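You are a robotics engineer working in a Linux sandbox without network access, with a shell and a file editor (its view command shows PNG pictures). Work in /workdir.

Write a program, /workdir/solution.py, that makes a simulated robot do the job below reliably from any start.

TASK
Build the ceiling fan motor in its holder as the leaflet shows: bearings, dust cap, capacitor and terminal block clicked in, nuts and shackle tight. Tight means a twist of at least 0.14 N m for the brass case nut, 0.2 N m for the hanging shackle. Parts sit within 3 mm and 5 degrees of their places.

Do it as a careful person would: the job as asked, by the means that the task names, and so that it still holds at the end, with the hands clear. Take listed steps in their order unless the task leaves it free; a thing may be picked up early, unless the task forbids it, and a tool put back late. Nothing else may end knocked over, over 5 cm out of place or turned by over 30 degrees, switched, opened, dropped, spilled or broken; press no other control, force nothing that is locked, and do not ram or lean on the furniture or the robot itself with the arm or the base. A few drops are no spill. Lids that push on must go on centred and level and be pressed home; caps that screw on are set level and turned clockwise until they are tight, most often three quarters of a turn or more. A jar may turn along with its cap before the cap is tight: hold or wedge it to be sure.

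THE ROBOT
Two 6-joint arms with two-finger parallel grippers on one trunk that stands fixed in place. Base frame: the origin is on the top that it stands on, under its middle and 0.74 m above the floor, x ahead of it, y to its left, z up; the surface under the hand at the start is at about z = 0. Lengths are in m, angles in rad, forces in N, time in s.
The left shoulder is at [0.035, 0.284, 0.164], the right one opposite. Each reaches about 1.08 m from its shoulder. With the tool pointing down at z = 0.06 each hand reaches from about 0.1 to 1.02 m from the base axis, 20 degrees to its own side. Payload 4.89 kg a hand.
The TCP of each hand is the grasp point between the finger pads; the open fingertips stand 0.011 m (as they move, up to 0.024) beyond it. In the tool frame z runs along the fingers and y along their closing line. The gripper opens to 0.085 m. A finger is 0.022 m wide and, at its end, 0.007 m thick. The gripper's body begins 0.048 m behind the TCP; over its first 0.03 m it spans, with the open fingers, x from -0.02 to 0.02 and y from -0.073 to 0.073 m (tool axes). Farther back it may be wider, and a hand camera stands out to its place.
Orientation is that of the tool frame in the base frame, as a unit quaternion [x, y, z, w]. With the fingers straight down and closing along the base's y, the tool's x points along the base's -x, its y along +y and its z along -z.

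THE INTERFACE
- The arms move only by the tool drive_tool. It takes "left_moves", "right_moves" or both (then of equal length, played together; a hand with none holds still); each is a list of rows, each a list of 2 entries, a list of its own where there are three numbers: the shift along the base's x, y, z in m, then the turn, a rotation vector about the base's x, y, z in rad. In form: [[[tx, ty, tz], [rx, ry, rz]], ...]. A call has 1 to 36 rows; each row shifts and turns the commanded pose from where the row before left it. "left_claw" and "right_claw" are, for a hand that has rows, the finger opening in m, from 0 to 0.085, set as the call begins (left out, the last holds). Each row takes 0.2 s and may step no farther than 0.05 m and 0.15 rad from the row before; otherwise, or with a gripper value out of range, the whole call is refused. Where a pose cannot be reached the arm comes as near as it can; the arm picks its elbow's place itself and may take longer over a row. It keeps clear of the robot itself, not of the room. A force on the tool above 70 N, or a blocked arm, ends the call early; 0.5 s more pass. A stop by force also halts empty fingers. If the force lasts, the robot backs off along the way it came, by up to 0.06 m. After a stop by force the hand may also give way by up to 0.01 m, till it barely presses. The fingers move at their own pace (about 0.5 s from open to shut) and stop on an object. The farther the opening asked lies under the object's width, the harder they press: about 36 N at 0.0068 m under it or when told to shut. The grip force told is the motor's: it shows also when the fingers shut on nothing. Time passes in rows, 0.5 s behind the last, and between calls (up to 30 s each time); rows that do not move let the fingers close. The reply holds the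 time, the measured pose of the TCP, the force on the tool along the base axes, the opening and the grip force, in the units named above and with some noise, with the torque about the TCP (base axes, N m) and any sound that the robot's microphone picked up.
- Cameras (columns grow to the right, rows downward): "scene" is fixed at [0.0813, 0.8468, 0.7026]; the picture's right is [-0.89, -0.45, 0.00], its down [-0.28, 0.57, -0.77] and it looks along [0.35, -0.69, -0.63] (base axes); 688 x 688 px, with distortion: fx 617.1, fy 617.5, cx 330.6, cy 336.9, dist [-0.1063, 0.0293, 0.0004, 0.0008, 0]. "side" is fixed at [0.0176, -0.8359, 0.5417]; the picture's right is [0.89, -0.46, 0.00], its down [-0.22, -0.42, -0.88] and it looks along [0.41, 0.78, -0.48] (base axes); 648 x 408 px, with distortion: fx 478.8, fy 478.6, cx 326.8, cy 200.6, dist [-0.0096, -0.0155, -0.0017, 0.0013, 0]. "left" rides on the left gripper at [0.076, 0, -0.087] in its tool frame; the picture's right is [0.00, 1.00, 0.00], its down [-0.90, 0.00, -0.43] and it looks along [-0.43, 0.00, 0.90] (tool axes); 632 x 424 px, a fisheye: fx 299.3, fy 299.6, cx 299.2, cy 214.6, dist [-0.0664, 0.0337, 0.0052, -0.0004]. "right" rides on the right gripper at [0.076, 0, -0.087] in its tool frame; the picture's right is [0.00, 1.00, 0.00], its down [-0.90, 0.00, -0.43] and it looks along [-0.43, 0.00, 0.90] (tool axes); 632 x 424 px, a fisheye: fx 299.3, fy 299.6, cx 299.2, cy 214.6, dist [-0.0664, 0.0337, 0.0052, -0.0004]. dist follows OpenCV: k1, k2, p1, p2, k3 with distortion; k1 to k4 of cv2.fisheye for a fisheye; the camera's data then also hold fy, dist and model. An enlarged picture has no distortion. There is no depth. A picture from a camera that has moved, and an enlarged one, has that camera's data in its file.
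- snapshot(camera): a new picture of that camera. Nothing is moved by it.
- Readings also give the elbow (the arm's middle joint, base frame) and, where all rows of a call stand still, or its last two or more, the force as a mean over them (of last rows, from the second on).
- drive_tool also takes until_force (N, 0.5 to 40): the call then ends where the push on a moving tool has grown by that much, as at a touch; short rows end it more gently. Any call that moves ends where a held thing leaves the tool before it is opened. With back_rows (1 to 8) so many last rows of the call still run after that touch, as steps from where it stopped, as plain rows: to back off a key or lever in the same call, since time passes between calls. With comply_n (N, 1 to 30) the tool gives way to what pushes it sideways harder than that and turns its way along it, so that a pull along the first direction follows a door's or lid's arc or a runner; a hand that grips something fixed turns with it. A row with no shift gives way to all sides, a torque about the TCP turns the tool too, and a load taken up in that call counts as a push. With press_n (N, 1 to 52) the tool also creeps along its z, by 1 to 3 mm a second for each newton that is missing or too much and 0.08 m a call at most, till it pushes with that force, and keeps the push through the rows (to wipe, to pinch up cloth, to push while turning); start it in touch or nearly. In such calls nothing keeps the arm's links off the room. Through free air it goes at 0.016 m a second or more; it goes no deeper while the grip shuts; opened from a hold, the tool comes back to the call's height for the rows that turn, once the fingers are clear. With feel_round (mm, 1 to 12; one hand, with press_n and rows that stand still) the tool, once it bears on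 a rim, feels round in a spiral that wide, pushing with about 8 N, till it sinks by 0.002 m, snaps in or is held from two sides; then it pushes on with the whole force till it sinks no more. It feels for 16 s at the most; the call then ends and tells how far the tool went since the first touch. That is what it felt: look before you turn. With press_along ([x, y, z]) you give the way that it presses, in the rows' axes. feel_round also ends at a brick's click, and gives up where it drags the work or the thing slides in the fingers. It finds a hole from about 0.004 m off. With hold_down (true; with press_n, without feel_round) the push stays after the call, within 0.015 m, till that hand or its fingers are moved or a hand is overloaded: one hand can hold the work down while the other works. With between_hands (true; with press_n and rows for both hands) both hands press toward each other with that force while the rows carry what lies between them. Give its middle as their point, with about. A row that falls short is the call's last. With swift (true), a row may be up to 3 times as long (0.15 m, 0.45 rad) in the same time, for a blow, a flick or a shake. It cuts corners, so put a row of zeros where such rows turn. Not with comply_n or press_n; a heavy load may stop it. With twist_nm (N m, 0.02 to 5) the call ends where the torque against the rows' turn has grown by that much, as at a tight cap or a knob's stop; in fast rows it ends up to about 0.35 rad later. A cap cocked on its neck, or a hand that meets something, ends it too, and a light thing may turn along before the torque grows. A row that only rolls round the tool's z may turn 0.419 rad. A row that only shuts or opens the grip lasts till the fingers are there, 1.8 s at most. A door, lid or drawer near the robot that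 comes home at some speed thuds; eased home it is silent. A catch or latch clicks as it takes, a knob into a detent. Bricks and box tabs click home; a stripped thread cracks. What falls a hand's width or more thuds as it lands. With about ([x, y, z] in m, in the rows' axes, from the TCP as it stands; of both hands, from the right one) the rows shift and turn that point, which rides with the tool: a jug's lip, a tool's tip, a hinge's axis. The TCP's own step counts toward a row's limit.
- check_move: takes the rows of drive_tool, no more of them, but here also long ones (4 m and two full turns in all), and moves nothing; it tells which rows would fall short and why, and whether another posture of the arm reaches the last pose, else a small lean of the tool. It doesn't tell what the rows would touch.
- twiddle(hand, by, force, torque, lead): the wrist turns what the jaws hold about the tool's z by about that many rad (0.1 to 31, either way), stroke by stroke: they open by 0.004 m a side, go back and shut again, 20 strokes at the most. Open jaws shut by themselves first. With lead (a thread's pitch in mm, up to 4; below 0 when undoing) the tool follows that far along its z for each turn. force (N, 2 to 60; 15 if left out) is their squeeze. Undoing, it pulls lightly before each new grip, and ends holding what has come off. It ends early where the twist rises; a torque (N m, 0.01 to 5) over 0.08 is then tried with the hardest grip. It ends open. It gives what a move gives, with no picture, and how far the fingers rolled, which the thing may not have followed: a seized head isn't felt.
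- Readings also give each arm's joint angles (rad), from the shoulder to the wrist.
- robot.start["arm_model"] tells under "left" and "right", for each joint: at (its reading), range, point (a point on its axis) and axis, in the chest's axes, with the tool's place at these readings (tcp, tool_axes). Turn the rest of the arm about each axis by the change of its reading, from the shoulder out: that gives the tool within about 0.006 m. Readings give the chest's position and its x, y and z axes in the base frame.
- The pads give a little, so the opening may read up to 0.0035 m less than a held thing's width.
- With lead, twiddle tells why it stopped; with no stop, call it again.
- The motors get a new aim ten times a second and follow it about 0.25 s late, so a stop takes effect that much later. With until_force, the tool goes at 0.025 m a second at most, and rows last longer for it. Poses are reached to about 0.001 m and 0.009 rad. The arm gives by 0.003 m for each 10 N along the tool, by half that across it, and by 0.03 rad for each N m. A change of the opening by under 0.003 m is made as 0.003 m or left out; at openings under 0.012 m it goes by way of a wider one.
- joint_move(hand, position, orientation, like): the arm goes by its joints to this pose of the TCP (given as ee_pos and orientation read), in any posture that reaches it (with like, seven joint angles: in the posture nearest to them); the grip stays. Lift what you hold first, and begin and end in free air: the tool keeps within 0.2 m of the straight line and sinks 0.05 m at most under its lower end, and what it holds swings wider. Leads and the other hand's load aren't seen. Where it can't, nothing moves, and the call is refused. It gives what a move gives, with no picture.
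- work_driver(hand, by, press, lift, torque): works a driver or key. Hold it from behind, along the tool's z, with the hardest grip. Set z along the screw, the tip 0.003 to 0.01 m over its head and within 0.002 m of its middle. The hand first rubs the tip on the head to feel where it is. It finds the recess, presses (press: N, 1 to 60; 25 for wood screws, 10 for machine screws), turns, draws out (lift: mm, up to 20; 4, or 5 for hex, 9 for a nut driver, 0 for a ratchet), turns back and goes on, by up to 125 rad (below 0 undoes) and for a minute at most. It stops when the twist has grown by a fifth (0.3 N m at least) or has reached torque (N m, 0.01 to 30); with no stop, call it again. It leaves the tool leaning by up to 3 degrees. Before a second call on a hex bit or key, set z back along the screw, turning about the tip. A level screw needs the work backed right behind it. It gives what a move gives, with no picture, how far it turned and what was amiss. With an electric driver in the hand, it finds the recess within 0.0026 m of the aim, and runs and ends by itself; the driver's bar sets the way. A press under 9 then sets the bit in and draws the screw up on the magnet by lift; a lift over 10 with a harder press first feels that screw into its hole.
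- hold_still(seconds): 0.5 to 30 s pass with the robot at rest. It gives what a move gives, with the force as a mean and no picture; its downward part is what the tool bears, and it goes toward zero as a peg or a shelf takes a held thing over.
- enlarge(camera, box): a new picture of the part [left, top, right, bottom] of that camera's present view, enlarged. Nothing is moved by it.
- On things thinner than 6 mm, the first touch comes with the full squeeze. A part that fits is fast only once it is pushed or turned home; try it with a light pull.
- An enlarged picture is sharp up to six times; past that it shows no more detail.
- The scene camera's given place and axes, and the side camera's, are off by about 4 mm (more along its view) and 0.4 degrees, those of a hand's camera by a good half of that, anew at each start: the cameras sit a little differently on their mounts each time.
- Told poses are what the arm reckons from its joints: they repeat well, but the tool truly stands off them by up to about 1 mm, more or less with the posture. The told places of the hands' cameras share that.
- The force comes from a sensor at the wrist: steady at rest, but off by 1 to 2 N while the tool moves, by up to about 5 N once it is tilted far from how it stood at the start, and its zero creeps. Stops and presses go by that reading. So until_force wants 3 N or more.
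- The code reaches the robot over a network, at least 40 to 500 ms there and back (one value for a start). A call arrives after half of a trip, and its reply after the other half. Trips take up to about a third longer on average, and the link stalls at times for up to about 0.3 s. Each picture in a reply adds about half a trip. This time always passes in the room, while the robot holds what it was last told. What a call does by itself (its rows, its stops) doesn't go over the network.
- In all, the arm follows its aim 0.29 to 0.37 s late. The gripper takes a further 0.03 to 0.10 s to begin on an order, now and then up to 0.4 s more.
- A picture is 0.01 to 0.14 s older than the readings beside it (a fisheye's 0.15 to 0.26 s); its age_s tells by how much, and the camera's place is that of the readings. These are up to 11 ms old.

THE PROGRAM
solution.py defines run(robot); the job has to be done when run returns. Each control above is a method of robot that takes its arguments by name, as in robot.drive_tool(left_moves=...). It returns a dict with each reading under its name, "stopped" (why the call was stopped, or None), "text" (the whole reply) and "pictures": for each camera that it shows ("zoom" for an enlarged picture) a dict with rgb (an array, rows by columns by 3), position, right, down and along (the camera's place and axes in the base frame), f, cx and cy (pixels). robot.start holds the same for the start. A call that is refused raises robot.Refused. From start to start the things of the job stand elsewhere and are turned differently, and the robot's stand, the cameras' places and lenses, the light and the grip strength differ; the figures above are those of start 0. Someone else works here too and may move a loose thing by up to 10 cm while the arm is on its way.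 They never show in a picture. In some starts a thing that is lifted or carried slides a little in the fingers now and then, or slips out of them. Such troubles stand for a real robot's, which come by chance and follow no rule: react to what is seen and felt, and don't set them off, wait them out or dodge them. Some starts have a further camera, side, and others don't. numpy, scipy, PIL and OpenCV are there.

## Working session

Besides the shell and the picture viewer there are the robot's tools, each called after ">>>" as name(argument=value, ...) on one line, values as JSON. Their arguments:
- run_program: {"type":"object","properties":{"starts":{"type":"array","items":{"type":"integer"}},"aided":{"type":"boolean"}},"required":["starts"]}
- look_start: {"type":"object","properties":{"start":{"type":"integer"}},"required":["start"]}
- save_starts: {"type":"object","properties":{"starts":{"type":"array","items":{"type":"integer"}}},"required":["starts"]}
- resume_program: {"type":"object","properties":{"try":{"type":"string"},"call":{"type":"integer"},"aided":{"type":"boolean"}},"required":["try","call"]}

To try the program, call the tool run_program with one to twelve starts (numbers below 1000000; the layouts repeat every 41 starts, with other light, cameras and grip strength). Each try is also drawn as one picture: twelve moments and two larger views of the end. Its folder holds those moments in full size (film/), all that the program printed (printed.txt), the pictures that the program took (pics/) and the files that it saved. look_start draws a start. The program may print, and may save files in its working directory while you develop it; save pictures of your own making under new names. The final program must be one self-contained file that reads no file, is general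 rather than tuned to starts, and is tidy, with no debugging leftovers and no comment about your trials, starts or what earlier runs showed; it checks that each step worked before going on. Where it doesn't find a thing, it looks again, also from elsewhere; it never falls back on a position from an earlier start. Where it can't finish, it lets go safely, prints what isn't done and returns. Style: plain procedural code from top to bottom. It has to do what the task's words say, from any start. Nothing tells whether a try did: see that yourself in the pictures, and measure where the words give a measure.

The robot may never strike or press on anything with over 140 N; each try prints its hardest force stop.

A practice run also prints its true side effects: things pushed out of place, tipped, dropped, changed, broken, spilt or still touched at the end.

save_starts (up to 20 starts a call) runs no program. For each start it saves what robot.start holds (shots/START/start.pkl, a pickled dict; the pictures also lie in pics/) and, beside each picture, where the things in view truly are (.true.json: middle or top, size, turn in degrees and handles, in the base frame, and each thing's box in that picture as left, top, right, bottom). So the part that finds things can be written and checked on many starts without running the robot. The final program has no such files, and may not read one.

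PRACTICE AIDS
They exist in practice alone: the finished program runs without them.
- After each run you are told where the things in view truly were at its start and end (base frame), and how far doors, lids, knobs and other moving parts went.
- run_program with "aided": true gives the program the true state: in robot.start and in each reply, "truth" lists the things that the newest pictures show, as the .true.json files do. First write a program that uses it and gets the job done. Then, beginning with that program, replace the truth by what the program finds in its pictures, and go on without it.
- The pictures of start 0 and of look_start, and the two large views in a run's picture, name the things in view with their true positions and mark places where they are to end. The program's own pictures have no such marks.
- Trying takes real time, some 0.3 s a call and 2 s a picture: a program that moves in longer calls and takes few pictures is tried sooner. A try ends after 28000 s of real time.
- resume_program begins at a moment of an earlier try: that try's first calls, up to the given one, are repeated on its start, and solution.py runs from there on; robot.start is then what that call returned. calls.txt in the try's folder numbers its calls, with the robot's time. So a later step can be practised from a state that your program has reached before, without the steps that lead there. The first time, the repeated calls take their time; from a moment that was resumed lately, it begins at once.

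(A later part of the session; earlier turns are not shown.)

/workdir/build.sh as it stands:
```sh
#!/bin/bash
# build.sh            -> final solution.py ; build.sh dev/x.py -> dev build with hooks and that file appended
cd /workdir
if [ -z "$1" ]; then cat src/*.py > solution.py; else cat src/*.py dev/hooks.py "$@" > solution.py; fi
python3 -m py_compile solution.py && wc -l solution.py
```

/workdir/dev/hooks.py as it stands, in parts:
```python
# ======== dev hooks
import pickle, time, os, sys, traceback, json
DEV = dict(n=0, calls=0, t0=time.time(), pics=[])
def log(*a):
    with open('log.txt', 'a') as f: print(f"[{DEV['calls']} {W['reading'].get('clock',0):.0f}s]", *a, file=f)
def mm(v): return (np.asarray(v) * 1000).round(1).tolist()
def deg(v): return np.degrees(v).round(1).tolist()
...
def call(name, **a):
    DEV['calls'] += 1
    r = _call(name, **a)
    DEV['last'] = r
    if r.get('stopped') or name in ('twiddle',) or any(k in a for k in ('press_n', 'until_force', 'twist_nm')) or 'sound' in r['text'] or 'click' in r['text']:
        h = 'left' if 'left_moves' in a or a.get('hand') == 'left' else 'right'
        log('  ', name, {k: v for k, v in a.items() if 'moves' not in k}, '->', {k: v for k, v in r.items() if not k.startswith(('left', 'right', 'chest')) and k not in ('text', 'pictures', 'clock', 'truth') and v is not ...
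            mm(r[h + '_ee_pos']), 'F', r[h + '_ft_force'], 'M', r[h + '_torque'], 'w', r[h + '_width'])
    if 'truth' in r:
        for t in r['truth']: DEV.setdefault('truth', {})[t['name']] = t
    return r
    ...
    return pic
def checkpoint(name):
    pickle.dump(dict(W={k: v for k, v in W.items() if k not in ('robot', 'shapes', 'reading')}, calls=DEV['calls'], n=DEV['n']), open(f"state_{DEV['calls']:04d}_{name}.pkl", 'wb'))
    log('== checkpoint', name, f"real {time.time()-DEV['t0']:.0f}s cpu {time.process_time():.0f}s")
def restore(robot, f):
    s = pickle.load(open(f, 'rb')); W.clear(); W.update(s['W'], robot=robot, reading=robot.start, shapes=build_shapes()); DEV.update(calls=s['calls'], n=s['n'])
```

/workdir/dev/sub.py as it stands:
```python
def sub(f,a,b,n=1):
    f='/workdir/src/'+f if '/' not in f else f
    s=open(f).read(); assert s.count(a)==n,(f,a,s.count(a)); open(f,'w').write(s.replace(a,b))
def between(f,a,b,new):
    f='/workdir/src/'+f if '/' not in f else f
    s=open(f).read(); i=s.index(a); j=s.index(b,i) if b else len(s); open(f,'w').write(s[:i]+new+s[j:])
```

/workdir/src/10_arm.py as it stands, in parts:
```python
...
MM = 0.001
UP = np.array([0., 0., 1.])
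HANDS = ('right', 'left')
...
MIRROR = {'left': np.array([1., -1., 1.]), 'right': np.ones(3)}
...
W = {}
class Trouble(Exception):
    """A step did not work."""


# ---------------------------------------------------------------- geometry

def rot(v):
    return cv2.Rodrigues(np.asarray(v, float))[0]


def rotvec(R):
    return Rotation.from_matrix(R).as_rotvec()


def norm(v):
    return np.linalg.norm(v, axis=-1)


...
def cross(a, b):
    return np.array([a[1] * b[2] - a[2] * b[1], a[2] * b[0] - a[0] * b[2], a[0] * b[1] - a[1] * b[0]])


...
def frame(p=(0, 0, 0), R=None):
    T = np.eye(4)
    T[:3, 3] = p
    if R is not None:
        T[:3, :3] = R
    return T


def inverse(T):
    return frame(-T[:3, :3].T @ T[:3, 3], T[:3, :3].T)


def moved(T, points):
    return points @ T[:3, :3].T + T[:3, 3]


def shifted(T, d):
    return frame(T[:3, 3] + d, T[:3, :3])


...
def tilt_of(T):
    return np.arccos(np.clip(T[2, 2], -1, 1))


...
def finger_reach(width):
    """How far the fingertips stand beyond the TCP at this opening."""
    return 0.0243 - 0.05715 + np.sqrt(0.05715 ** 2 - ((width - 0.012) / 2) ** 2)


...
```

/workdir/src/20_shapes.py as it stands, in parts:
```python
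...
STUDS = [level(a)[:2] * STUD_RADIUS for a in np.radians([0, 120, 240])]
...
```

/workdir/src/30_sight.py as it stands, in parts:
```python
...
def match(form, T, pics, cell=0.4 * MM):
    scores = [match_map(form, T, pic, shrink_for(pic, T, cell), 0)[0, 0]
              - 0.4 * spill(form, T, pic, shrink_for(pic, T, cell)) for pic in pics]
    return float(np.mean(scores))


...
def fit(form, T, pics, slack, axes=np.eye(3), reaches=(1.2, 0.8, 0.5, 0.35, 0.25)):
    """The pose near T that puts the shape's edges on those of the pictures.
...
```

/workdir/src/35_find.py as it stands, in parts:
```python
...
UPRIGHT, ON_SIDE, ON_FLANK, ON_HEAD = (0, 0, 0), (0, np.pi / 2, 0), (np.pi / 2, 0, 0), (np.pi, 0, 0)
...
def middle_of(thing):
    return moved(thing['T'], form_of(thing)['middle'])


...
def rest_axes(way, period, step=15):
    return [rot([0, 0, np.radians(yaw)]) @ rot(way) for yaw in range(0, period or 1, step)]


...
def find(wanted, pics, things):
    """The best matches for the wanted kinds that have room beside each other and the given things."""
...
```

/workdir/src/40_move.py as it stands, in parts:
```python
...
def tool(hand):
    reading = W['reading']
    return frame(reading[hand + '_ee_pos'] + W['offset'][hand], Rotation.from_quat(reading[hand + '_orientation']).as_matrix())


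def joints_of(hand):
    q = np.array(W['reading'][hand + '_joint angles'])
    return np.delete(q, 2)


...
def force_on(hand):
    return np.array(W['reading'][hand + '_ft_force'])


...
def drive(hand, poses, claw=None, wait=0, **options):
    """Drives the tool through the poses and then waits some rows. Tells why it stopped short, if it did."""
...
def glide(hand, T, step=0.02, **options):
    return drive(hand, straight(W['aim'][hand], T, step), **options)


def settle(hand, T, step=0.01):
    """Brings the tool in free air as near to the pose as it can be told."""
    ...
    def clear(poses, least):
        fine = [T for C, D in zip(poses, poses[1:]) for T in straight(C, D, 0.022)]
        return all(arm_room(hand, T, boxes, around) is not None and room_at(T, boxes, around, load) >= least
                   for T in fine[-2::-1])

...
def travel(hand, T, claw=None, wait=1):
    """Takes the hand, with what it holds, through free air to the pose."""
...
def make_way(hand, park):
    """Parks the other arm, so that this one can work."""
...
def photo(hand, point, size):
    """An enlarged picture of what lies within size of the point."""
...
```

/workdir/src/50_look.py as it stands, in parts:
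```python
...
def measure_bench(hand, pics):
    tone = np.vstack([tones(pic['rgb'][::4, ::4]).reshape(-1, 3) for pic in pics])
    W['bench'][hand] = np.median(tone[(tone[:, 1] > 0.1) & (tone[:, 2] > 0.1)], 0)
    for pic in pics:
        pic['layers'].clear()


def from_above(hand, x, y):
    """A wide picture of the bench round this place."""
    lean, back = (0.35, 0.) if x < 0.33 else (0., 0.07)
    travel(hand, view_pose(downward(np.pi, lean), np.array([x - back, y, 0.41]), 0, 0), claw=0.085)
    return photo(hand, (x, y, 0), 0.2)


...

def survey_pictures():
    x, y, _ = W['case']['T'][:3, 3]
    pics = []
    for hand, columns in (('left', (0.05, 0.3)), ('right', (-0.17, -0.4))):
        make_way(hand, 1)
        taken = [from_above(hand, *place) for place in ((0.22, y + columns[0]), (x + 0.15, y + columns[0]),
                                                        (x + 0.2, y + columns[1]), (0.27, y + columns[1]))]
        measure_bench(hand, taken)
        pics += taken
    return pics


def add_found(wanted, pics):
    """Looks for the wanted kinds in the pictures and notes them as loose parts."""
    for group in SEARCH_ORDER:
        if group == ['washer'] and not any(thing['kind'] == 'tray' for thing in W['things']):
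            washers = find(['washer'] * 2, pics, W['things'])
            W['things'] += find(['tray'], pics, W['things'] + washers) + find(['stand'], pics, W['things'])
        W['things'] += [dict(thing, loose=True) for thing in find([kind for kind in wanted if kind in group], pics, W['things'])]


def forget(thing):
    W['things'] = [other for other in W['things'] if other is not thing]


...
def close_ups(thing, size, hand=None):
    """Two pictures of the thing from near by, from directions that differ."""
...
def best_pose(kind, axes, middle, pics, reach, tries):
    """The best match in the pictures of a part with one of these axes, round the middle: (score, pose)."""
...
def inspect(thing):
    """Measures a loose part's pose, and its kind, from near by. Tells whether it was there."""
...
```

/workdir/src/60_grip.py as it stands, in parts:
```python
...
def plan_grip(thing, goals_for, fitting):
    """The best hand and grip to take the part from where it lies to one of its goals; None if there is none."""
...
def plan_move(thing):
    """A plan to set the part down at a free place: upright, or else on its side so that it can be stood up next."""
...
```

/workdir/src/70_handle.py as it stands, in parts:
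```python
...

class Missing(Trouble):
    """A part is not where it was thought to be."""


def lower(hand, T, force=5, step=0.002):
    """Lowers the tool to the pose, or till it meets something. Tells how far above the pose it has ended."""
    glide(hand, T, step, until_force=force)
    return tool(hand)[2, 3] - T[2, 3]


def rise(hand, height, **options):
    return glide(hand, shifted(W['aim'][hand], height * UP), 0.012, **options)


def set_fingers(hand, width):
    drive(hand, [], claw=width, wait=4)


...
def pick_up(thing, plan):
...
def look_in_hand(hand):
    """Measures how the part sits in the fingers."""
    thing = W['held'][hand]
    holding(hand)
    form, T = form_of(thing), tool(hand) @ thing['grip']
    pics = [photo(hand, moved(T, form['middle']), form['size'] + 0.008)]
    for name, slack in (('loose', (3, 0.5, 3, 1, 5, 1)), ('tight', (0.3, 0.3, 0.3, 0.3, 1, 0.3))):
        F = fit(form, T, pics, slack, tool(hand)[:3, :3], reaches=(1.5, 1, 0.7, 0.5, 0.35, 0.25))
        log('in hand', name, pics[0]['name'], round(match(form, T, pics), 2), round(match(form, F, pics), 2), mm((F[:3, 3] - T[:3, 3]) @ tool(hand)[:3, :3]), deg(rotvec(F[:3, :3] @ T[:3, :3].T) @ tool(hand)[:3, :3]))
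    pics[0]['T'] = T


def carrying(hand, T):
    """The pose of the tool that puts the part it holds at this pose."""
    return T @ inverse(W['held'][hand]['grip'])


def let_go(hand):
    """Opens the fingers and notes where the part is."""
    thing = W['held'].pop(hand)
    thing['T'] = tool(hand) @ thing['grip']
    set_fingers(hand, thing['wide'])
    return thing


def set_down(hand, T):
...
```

View /workdir/dev/m.png

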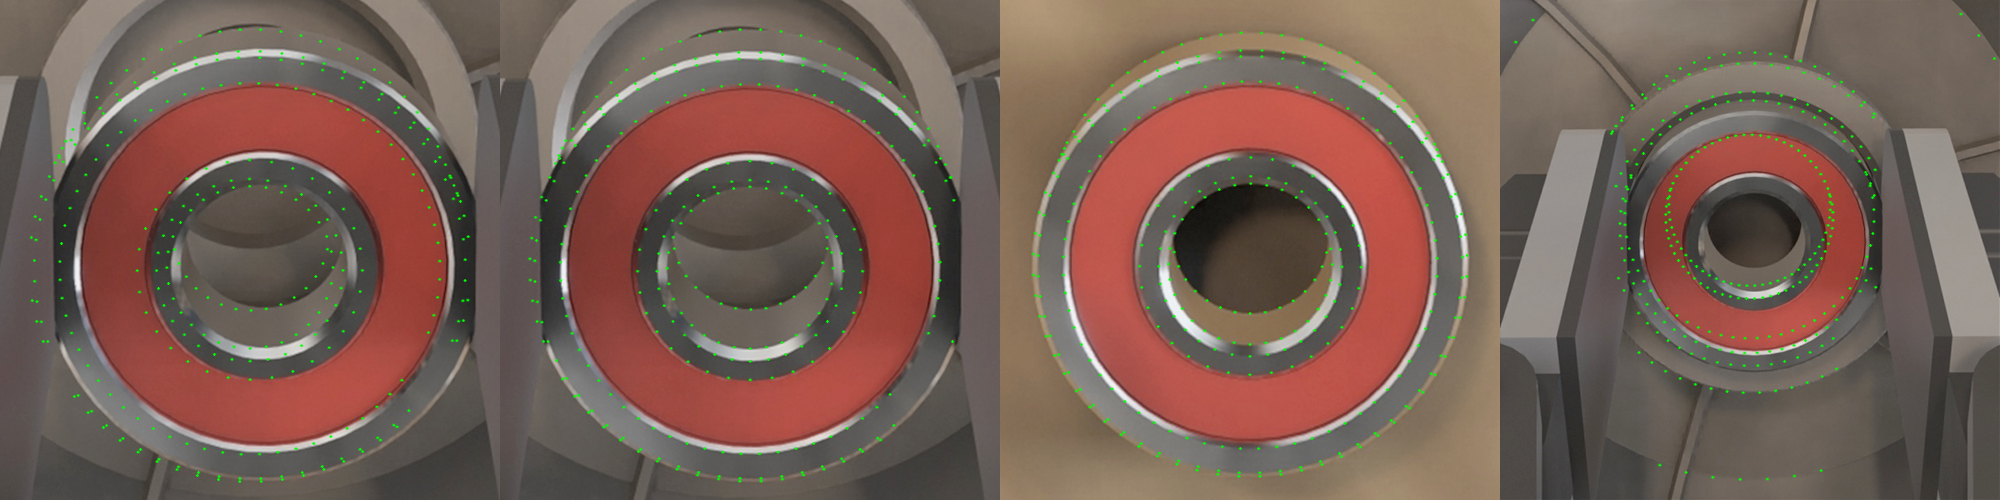

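```bash
cd /workdir && python3 - <<'E'
exec(open('dev/sub.py').read())
between('70_handle.py',"    for name, slack in (('loose'","def carrying","""    F = fit(form, T, pics, (3, 2, 3, 1, 5, 1), tool(hand)[:3, :3], reaches=(1.5, 1, 0.7, 0.5, 0.35, 0.25))
    log('in hand', pics[0]['name'], round(match(form, T, pics), 2), round(match(form, F, pics), 2), mm((moved(F, form['middle']) - moved(T, form['middle'])) @ tool(hand)[:3, :3]), deg(rotvec(F[:3, :3] @ T[:3, :3].T) @ tool(hand)[:3, :3]))
    F = fit(form, T, pics, (1, 2, 0.1, 0.3, 0.3, 0.3), np.c_[cross(tool(hand)[:3, 1], pics[0]['axes'][2]), tool(hand)[:3, 1], pics[0]['axes'][2]], reaches=(1.5, 1, 0.7, 0.5, 0.35, 0.25))
    log('   tight', round(match(form, F, pics), 2), mm((moved(F, form['middle']) - moved(T, form['middle'])) @ tool(hand)[:3, :3]), deg(rotvec(F[:3, :3] @ T[:3, :3].T) @ tool(hand)[:3, :3]))
    thing['grip'] = inverse(tool(hand)) @ F


""")
sub('/workdir/dev/hooks.py',"""{k: v for k, v in r.items() if not k.startswith(('left', 'right', 'chest')) and k not in ('text', 'pictures', 'clock', 'truth') and v is not None},""","""[l[:170] for l in r['text'].split('\\n') if not l.startswith(('left_', 'right_', 'chest', 'clock', 'left joints', 'right joints'))],""")
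sub('/workdir/dev/hooks.py',"if r.get('stopped') or name in ('twiddle',) or any(k in a for k in ('press_n', 'until_force', 'twist_nm')) or","if r.get('stopped') or name in ('twiddle',) or any(k in a for k in ('press_n', 'twist_nm')) or 'thud' in r['text'] or")
sub('/workdir/dev/hooks.py',"def checkpoint(name):\n","def checkpoint(name):\n    if DEV.get('nocheck'): return\n")
E
cat > dev/common.py <<'E'
PARTS = ['red bearing', 'rotor ring', 'stator', 'spacer', 'cover'] + ['washer'] * 3 + ['nut'] * 3 + ['blue bearing', 'dust cap', 'carrier plate', 'terminal block', 'capacitor', 'sleeve', 'canopy', 'shackle']
def at(z, xy=(0, 0)): return W['case']['T'] @ frame(np.r_[xy, z] * MM)
def all_yaws(T, step=15): return [(0, T @ frame(R=R)) for R in rest_axes(UPRIGHT, 360, step)]
def fetch(kind, goals):
    thing = [t for t in W['things'] if t['kind'] == kind and t.get('loose')][0]
    for i in range(4):
        log('inspect', kind, DEV['n'] + 1, inspect(thing), round(thing['score'], 2), mm(middle_of(thing)), deg(tilt_of(thing['T'])))
        plan = plan_grip(thing, lambda h, g: goals, True)
        fitting = plan is not None
        plan = plan or plan_move(thing)
        log('plan', fitting, [plan[k] for k in ('hand', 'park', 'lean')], round(plan['cost'], 2), mm(plan['goal'][:3, 3]))
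        pick_up(thing, plan)
        if fitting: return plan['hand'], thing, plan['goal']
        set_down(plan['hand'], plan['goal'])
def height(hand): return mm((tool(hand) @ W['held'][hand]['grip'])[:3, 3] - W['case']['T'][:3, 3])
def put(hand, goal, entry, home, force=5, xy=None):
    top = shifted(goal, (entry * MM - goal[2, 3]) * UP)
    if xy is not None: top[:2, 3] = xy
    travel(hand, carrying(hand, shifted(top, 0.025 * UP)), wait=2); look_in_hand(hand)
    glide(hand, carrying(hand, shifted(top, 0.004 * UP)), 0.005); settle(hand, carrying(hand, shifted(top, 0.004 * UP)))
    log('above', height(hand), force_on(hand)); checkpoint(W['held'][hand]['kind'].split()[0] + '_above')
    for z, step in ((entry - 4, 0.001), (home + 6, 0.0025), (home, 0.001)):
        T = shifted(top, (z - entry) * MM * UP); T[:2, 3] += (goal - top)[:2, 3] * min(1, (entry - z) / max(entry - 31, 1))
        if T[2, 3] < height(hand)[2] * MM:
            short = lower(hand, carrying(hand, T), force, step); log('lowered', z, height(hand), force_on(hand))
            if short > 0.0025:
                drive(hand, [], wait=5, press_n=9, press_along=[0, 0, -1], feel_round=3); log('felt', height(hand))
def press_top(hand, centre, width, force):
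    R = W['aim'][hand][:3, :3]
    tip = np.array([-0.011 * np.sign(R[2, 0]) * (abs(R[2, 0]) > 0.08), 0, finger_reach(width)])
    T = frame(centre - R @ tip, R)
    glide(hand, shifted(T, 0.005 * UP), 0.005)
    set_fingers(hand, width)
    log('press touch', mm(lower(hand, shifted(T, -0.006 * UP), 4, 0.001) - 0.006))
    drive(hand, [], wait=10, press_n=force, press_along=[0, 0, -1]); log('pressed', mm(tool(hand)[:3, 3] - T[:3, 3]))
def done(thing, T, hand, up=0.05):
    thing.update(T=T, loose=False); rise(hand, up)
def shaft_tip():
    thing = dict(kind='shaft', T=at(21))
    pics = close_ups(thing, 0.05)
    form = W['shapes']['shaft']
    score, T = best_pose('shaft', [np.eye(3)], middle_of(thing), pics, 0.008, 1)
    log('shaft', pics[0]['name'], round(score, 2), mm(moved(T, 0.155 * UP) - W['case']['T'][:3, 3]), deg(T[:2, 2]))
    return moved(T, 0.155 * UP)
E
cat > dev/e8.py <<'E'
def run(robot):
    try:
        restore(robot, glob.glob('/workdir/runs/013_start0/state_*red_touch.pkl')[0])
        hand = 'right'; thing = let_go(hand)
        press_top(hand, at(32)[:3, 3], 0.018, 32)
        done(thing, at(21), hand); checkpoint('red')
        hand, thing, goal = fetch('rotor ring', all_yaws(at(37))); log(force_on(hand), W['reading'][hand + '_torque'])
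        put(hand, goal, 42, 28)
        let_go(hand); done(thing, at(31.3), hand); checkpoint('ring')
        hand, thing, goal = fetch('stator', all_yaws(at(21))); log(force_on(hand), W['reading'][hand + '_torque'])
        put(hand, goal, 37, 18)
        let_go(hand); done(thing, at(21), hand, 0.08); checkpoint('stator')
        shaft_tip()
    except Exception:
        log(traceback.format_exc())
E
sed -i 's/^import pickle, time/import glob, pickle, time/' dev/hooks.py; ./build.sh dev/common.py dev/e8.py; cat > dev/last.sh <<'E'
#!/bin/bash
# last.sh START [skip lines]
d=$(ls -d /workdir/runs/*_start$1 | tail -1); echo $d; tail -n +${2:-1} $d/log.txt | sed 's/drive_tool //; s/the force on the tool changed by as much as was asked[^]]*/force/; s/np.float[0-9]*//g' | cut -c1-${W:-330}
E
chmod +x dev/last.sh
```

```text
1598 solution.py
```

>>> resume_program(try="runs/013_start0", call=71)

```text
start 0: the program ran to its end; ended at 358 s after 68 calls; force stops 0; side effects: none; picture: runs/014_start0/film.png
truly, at the start (base frame, m): bright rotor ring middle [0.621, 0.421, 0.01], turned 5.0 degrees; rewound stator middle [0.441, -0.148, 0.082], turned -69.0 degrees; brass spacer middle [0.227, -0.244, 0.007], turned -83.0 degrees; small copper-brown cover middle [0.44, 0.23, 0.019], turned -90.0 degrees; case washer middle [0.438, -0.259, 0.021], turned -90.0 degrees; case washer middle [0.438, -0.305, 0.021], turned -90.0 degrees; case washer middle [0.438, -0.351, 0.021], turned -90.0 degrees; blue carrier plate middle [0.204, 0.397, 0.014], turned -13.0 degrees; black rubber sleeve middle [0.301, -0.342, 0.014], turned -51.0 degrees; copper-brown canopy middle [0.176, 0.147, 0.034], turned 104.0 degrees; red-sealed bearing middle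 [0.184, -0.294, 0.005], turned 33.0 degrees; brass case nut middle [0.214, 0.016, 0.01], turned 49.0 degrees; brass case nut middle [0.238, -0.057, 0.01], turned 30.0 degrees; brass case nut middle [0.23, -0.382, 0.01], turned 114.0 degrees; blue-sealed bearing middle [0.261, -0.148, 0.006], turned -2.0 degrees; steel dust cap middle [0.548, -0.386, 0.006], turned 168.0 degrees
truly, at the end (base frame, m): bright rotor ring middle [0.364, 0.029, 0.044], turned -105.0 degrees; rewound stator middle [0.364, 0.029, 0.099], turned 10.0 degrees; brass spacer middle [0.227, -0.244, 0.007], turned -83.0 degrees; small copper-brown cover middle [0.44, 0.23, 0.019], turned -90.0 degrees; case washer middle [0.438, -0.259, 0.021], turned -90.0 degrees; case washer middle [0.438, -0.305, 0.021], turned -90.0 degrees; case washer middle [0.438, -0.351, 0.021], turned -90.0 degrees; blue carrier plate middle [0.204, 0.397, 0.014], turned -13.0 degrees; black rubber sleeve middle [0.301, -0.342, 0.014], turned -51.0 degrees; copper-brown canopy middle [0.176, 0.147, 0.034], turned 104.0 degrees; red-sealed bearing middle [0.364, 0.029, 0.026], turned 53.0 degrees; brass case nut middle [0.214, 0.016, 0.01], turned 49.0 degrees; brass case nut middle [0.238, -0.057, 0.01], turned 30.0 degrees; brass case nut middle [0.23, -0.382, 0.01], turned 114.0 degrees; blue-sealed bearing middle [0.261, -0.148, 0.006], turned -2.0 degrees; steel dust cap middle [0.548, -0.386, 0.006], turned 168.0 degrees
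```

```bash
cd /workdir && dev/last.sh 0
```

```text
/workdir/runs/014_start0
[75 205s]    {'until_force': 4} -> ["stopped in row 9 (right hand): force] [363.9, 28.1, 58.6] F [-0.4, 0.7, 0.9] M [-0.08, -0.02, 0.04] w 0.0183
[75 205s] press touch -0.5
[76 209s]    {'press_n': 32, 'press_along': [0, 0, -1]} -> ['heard: snap'] [365.7, 29.1, 56.9] F [-3.6, -4.9, 30.5] M [-0.21, 0.02, 0.03] w 0.0156
[76 209s] pressed [1.6, 0.7, -2.2]
[77 211s] == checkpoint red real 126s cpu 1s
[82 224s] inspect rotor ring 27 True 0.84 [621.0, 422.2, 10.0] 0.0
[82 224s] plan True ['left', 0, 0] 1.32 [365.6, 30.4, 37.0]
[84 227s] hover rotor ring p029 0.88 0.84 search [0.0, 0.5, 0.0] fit [0.1, 0.4, 0.3] [0.1, -0.4, -0.1]
[93 243s] gripped [-0.3, 0.5, -0.0] width 12.1 12.4 35.9 [-0.9  0.2  0.3]
[94 245s] [-0.2  0.5 -3.9] [-0.03, 0.18, -0.02]
[96 253s] in hand p030 0.49 0.53 [-0.4, 0.3, -0.1] [0.0, 0.2, 0.0]
[96 253s]    tight 0.53 [-0.4, 0.4, -0.2] [-0.1, 0.1, 0.0]
[100 260s] above [-0.1, -0.7, 46.5] [-0.3  0.5 -5.2]
[100 260s] == checkpoint rotor_above real 168s cpu 2s
[101 263s] lowered 38 [-0.4, 0.1, 38.3] [-0.5  0.5 -4.3]
[102 264s]    {'until_force': 5} -> ["stopped in row 2 (left hand): force] [392.6, 77.2, 68.5] F [0.7, 0.0, -2.8] M [0.05, -0.01, 0.02] w 0.0121
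[102 264s] lowered 34 [-0.1, 0.0, 36.5] [ 0.7  0.  -2.8]
[103 266s]    {'until_force': 5} -> ["stopped in row 4 (left hand): force] [392.6, 77.3, 68.5] F [0.3, -0.5, -2.7] M [0.11, -0.07, 0.01] w 0.0121
[103 266s] lowered 28 [-0.1, 0.1, 36.5] [ 0.3 -0.5 -2.7]
[104 273s]    {'press_n': 9, 'press_along': [0, 0, -1], 'feel_round': 3} -> ['the left tool went since the first touch: [-0.0014, -0.0019, -0.0001]', 'stopped in row 5 (left hand): it sank and bears again, or is held from two sides; the commanded pose is now the measured one'] [390.9, 75.2, 68.5] F [0.7, 0.9, -2.4] M [0.06, -0.1
[104 273s] felt [-1.4, -1.8, 35.9]
[106 277s] == checkpoint ring real 187s cpu 2s
[111 288s] inspect stator 31 True 0.5 [441.6, -148.0, 82.1] 0.0
[111 288s] plan True ['right', 0, 0] 0.42 [365.6, 30.4, 21.0]
[113 290s] hover stator p033 0.44 0.48 search [0.5, -0.5, 0.0] fit [0.2, -0.1, 0.1] [-0.1, -0.1, -0.3]
[122 307s] gripped [0.8, -0.2, -0.1] width 9.7 9.8 35.7 [-1.3 -1.2  0.1]
[123 309s] [-0.3  0.3 -6.8] [-0.04, -0.07, -0.01]
[125 314s] in hand p034 0.41 0.47 [0.6, 0.5, -0.5] [0.1, -1.2, 0.0]
[125 314s]    tight 0.47 [-0.4, 0.5, -0.2] [0.1, -0.0, 0.0]
[129 321s] above [0.5, -0.4, 40.3] [-0.3  0.5 -6.2]
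[129 321s] == checkpoint stator_above real 215s cpu 3s
[130 324s] lowered 33 [0.2, -0.5, 32.7] [-0.5  0.  -6.5]
[131 326s] lowered 24 [1.0, -0.7, 23.5] [-0.2  0.5 -5.9]
[132 328s]    {'until_force': 5} -> ["stopped in row 6 (right hand): force] [365.6, 30.1, 160.8] F [-0.3, 0.8, -4.8] M [-0.09, -0.05, 0.01] w 0.0097
[132 328s] lowered 18 [0.8, -0.6, 22.0] [-0.3  0.8 -4.8]
[133 345s]    {'press_n': 9, 'press_along': [0, 0, -1], 'feel_round': 3} -> ['the right tool went since the first touch: [0.0026, 0.0003, -0.0003]'] [368.4, 30.6, 160.4] F [-2.0, 0.2, 3.7] M [0.02, 0.15, 0.01] w 0.0097
[133 345s] felt [2.8, 0.5, 21.6]
[135 350s] == checkpoint stator real 253s cpu 3s
[139 357s] shaft p035 0.53 [-0.9, -1.2, 177.0] [-1.6, -0.6]
```

```bash
cd /workdir
python3 - <<'E'
exec(open('dev/sub.py').read())
sub('/workdir/dev/common.py',"            if short > 0.0025:","            if short > 0.0025 and height(hand)[2] > home + 6:")
E
cat > dev/e8.py <<'E'
def run(robot):
    try:
        restore(robot, glob.glob('/workdir/runs/014_start0/state_*_stator.pkl')[0])
        for t in W['things']:
            if t['kind'] == 'rotor ring': t['T'] = at(34)
        tip = shaft_tip()
        hand, thing, goal = fetch('spacer', all_yaws(at(59.3)))
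        put(hand, goal, 176.5, 56, xy=tip[:2])
        let_go(hand); done(thing, at(59.3), hand, 0.13); checkpoint('spacer')
        tip = shaft_tip()
        hand, thing, goal = fetch('cover', all_yaws(at(42), 120)); log(force_on(hand))
        put(hand, goal, 176.5 - 23, 39, xy=tip[:2])
        let_go(hand); done(thing, goal, hand, 0.13); checkpoint('cover')
        for xy in STUDS:
            hand, thing, goal = fetch('washer', all_yaws(at(52, xy)))
            put(hand, goal, 63, 47)
            let_go(hand); done(thing, at(46.5, xy), hand, 0.04); photo(hand, middle_of(thing), 0.02); checkpoint('washer')
        hand, thing, goal = fetch('nut', [(0, T) for _, T in all_yaws(at(52, STUDS[1]))])
        travel(hand, carrying(hand, shifted(goal, 0.03 * UP)), wait=2); look_in_hand(hand)
        settle(hand, carrying(hand, shifted(goal, 0.015 * UP))); log(height(hand), goal @ inverse(thing['grip']), joints_of(hand))
        lower(hand, carrying(hand, shifted(goal, -0.006 * UP)), 4, 0.001); log(height(hand)); checkpoint('nut_touch')
        photo(hand, at(55, STUDS[1])[:3, 3], 0.03)
    except Exception:
        log(traceback.format_exc())
E
./build.sh dev/common.py dev/e8.py; ls runs/014_start0/*.pkl | grep state; tail -3 runs/014_start0/calls.txt | cut -c1-200
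```

```text
1607 solution.py
runs/014_start0/state_0077_red.pkl
runs/014_start0/state_0100_rotor_above.pkl
runs/014_start0/state_0106_ring.pkl
runs/014_start0/state_0129_stator_above.pkl
runs/014_start0/state_0135_stator.pkl
137 354.4 s enlarge
138 356.8 s drive_tool
139 357.2 s enlarge
```

>>> resume_program(try="runs/014_start0", call=135)

```text
start 0: the program ran to its end; ended at 369 s after 10 calls; force stops 0; side effects: none; picture: runs/015_start0/film.png
truly, at the start (base frame, m): bright rotor ring middle [0.621, 0.421, 0.01], turned 5.0 degrees; rewound stator middle [0.441, -0.148, 0.082], turned -69.0 degrees; brass spacer middle [0.227, -0.244, 0.007], turned -83.0 degrees; small copper-brown cover middle [0.44, 0.23, 0.019], turned -90.0 degrees; case washer middle [0.438, -0.259, 0.021], turned -90.0 degrees; case washer middle [0.438, -0.305, 0.021], turned -90.0 degrees; case washer middle [0.438, -0.351, 0.021], turned -90.0 degrees; blue carrier plate middle [0.204, 0.397, 0.014], turned -13.0 degrees; black rubber sleeve middle [0.301, -0.342, 0.014], turned -51.0 degrees; copper-brown canopy middle [0.176, 0.147, 0.034], turned 104.0 degrees; red-sealed bearing middle [0.184, -0.294, 0.005], turned 33.0 degrees; brass case nut middle [0.214, 0.016, 0.01], turned 49.0 degrees; brass case nut middle [0.238, -0.057, 0.01], turned 30.0 degrees; brass case nut middle [0.23, -0.382, 0.01], turned 114.0 degrees; blue-sealed bearing middle [0.261, -0.148, 0.006], turned -2.0 degrees; steel dust cap middle [0.548, -0.386, 0.006], turned 168.0 degrees
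truly, at the end (base frame, m): bright rotor ring middle [0.364, 0.029, 0.044], turned -105.0 degrees; rewound stator middle [0.364, 0.029, 0.099], turned 10.0 degrees; brass spacer middle [0.298, -0.252, 0.007], turned -88.0 degrees; small copper-brown cover middle [0.44, 0.23, 0.019], turned -90.0 degrees; case washer middle [0.438, -0.259, 0.021], turned -90.0 degrees; case washer middle [0.438, -0.305, 0.021], turned -90.0 degrees; case washer middle [0.438, -0.351, 0.021], turned -90.0 degrees; blue carrier plate middle [0.204, 0.397, 0.014], turned -13.0 degrees; black rubber sleeve middle [0.301, -0.342, 0.014], turned -51.0 degrees; copper-brown canopy middle [0.176, 0.147, 0.034], turned 104.0 degrees; red-sealed bearing middle [0.364, 0.029, 0.026], turned 53.0 degrees; brass case nut middle [0.214, 0.016, 0.01], turned 49.0 degrees; brass case nut middle [0.238, -0.057, 0.01], turned 30.0 degrees; brass case nut middle [0.23, -0.382, 0.01], turned 114.0 degrees; blue-sealed bearing middle [0.261, -0.148, 0.006], turned -2.0 degrees; steel dust cap middle [0.548, -0.386, 0.006], turned 168.0 degrees
```

```bash
cd /workdir && W=260 dev/last.sh 0
```

```text
/workdir/runs/015_start0
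[139 357s] shaft p035 0.55 [-1.0, -1.2, 176.7] [-1.4, -0.3]
[143 364s] inspect spacer 37 True 0.85 [227.3, -243.4, 7.0] 0.0
[143 364s] plan True ['right', 0, 50] 1.32 [365.6, 30.4, 59.3]
[145 368s] hover spacer p039 0.04 0.0 search [-3.0, -8.0, 0.0] fit [-0.2, 0.1, 0.0] [0.0, -0.0, 0.0]
[145 368s] Traceback (most recent call last):
  File "solution.py", line 1590, in run
    hand, thing, goal = fetch('spacer', all_yaws(at(59.3)))
                        ~~~~~^^^^^^^^^^^^^^^^^^^^^^^^^^^^^^
  File "solution.py", line 1551, in fetch
    pick_up(thing, plan)
    ~~~~~~~^^^^^^^^^^^^^
  File "solution.py", line 1453, in pick_up
    raise Missing(f"the {thing['kind']} has been moved")
<run_path>.Missing: the spacer has been moved
```

```bash
cd /workdir && python3 - <<'E'
exec(open('dev/sub.py').read())
between('50_look.py','def survey_pictures','def add_found','''def survey_places(shift=0.):
    """Each hand's places for pictures from above that together show the whole bench."""
    x, y, _ = W['case']['T'][:3, 3]
    return [(hand, ahead + shift, y + columns[i] + shift * MIRROR[hand][1])
            for hand, columns in (('left', (0.05, 0.3)), ('right', (-0.17, -0.4)))
            for ahead, i in ((0.22, 0), (x + 0.15, 0), (x + 0.2, 1), (0.27, 1))]


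def survey_pictures():
    pics = []
    for hand in HANDS[::-1]:
        make_way(hand, 1)
        taken = [from_above(*place) for place in survey_places() if place[0] == hand]
        measure_bench(hand, taken)
        pics += taken
    return pics


''')
open('src/50_look.py','a').write('''

def confirmed(thing, kind):
    """Inspects a part, and forgets it if it is not there. Tells whether it is there and of this kind."""
    W['last seen'] = middle_of(thing)
    if not inspect(thing):
        forget(thing)
        return False
    return thing['kind'] == kind


def locate(kind):
    """A loose part of this kind, measured from near by. If none is where it was, the bench is searched again."""
    for _ in range(4):
        known = [thing for thing in W['things'] if thing['kind'] == kind and thing.get('loose')]
        if known:
            thing = max(known, key=lambda thing: thing['score'] + (thing['T'][2, 2] > 0.95) + thing.get('chosen', 0))
            if confirmed(thing, kind):
                return thing
    phantoms, near = [], W['last seen']
    for shift in (0, 0.06):
        pics = []
        for hand, x, y in sorted(survey_places(shift), key=lambda place: norm(near[:2] - place[1:])):
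            make_way(hand, 1)
            pics.append(from_above(hand, x, y))
            last = len(pics) == 8
            for _ in range(3 if last else 1):
                for thing in find([kind], pics if last else pics[-1:], W['things'] + phantoms):
                    log('found again', kind, round(thing['score'], 2), mm(middle_of(thing)))
                    if last or thing['score'] > 0.5:
                        phantoms.append(dict(thing))
                        W['things'].append(thing)
                        thing['loose'] = True
                        if confirmed(thing, kind):
                            return thing
    raise Lost(f'the {kind} cannot be found')
''')
sub('10_arm.py','''    """A step did not work."""
''','''    """A step did not work."""


class Missing(Trouble):
    """A part is not where it was thought to be."""


class Lost(Exception):
    """The job cannot be finished."""
''')
between('70_handle.py','class Missing','def lower','')
between('/workdir/dev/common.py','def fetch','def height','''def fetch(kind, goals):
    for i in range(6):
      try:
        thing = locate(kind); thing['chosen'] = 2
        log('located', kind, DEV['n'] - 1, round(thing['score'], 2), mm(middle_of(thing)), deg(tilt_of(thing['T'])))
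        plan = plan_grip(thing, lambda h, g: goals, True)
        fitting = plan is not None
        plan = plan or plan_move(thing)
        log('plan', fitting, [plan[k] for k in ('hand', 'park', 'lean')], round(plan['cost'], 2), mm(plan['goal'][:3, 3]))
        pick_up(thing, plan)
        if fitting: return plan['hand'], thing, plan['goal']
        set_down(plan['hand'], plan['goal'])
      except Missing as e:
        log('MISSING', e); W['last seen'] = middle_of(thing); forget(thing); W['held'].clear()
''')
E
./build.sh dev/common.py dev/e8.py
```

```text
1656 solution.py
```

>>> resume_program(try="runs/014_start0", call=135)

```text
start 0: the program ran to its end; ended at 1015 s after 215 calls; force stops 0; side effects: cf cover is still touched; cf nut is still touched; picture: runs/016_start0/film.png
truly, at the start (base frame, m): bright rotor ring middle [0.621, 0.421, 0.01], turned 5.0 degrees; rewound stator middle [0.441, -0.148, 0.082], turned -69.0 degrees; brass spacer middle [0.227, -0.244, 0.007], turned -83.0 degrees; small copper-brown cover middle [0.44, 0.23, 0.019], turned -90.0 degrees; case washer middle [0.438, -0.259, 0.021], turned -90.0 degrees; case washer middle [0.438, -0.305, 0.021], turned -90.0 degrees; case washer middle [0.438, -0.351, 0.021], turned -90.0 degrees; blue carrier plate middle [0.204, 0.397, 0.014], turned -13.0 degrees; black rubber sleeve middle [0.301, -0.342, 0.014], turned -51.0 degrees; copper-brown canopy middle [0.176, 0.147, 0.034], turned 104.0 degrees; red-sealed bearing middle [0.184, -0.294, 0.005], turned 33.0 degrees; brass case nut middle [0.214, 0.016, 0.01], turned 49.0 degrees; brass case nut middle [0.238, -0.057, 0.01], turned 30.0 degrees; brass case nut middle [0.23, -0.382, 0.01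], turned 114.0 degrees; blue-sealed bearing middle [0.261, -0.148, 0.006], turned -2.0 degrees; steel dust cap middle [0.548, -0.386, 0.006], turned 168.0 degrees
truly, at the end (base frame, m): bright rotor ring middle [0.366, 0.029, 0.044], turned -103.0 degrees; rewound stator middle [0.367, 0.029, 0.099], turned 20.0 degrees; brass spacer middle [0.366, 0.029, 0.067], turned -170.0 degrees; small copper-brown cover middle [0.368, 0.025, 0.082], turned -8.0 degrees; case washer middle [0.443, 0.019, 0.069], turned 176.0 degrees; case washer middle [0.335, 0.088, 0.069], turned 110.0 degrees; case washer middle [0.305, -0.057, 0.013], turned 8.0 degrees; blue carrier plate middle [0.204, 0.397, 0.014], turned -13.0 degrees; black rubber sleeve middle [0.301, -0.342, 0.014], turned -51.0 degrees; copper-brown canopy middle [0.176, 0.147, 0.034], turned 104.0 degrees; brass case nut middle [0.214, 0.016, 0.01], turned 49.0 degrees; brass case nut middle [0.238, -0.057, 0.01], turned 30.0 degrees; brass case nut middle [0.329, 0.094, 0.084], turned -73.0 degrees; blue-sealed bearing middle [0.261, -0.148, 0.006], turned -2.0 degrees; steel dust cap middle [0.548, -0.386, 0.006], turned 168.0 degrees; white can capacitor middle [0.239, 0.27, 0.013], turned 159.0 degrees
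```

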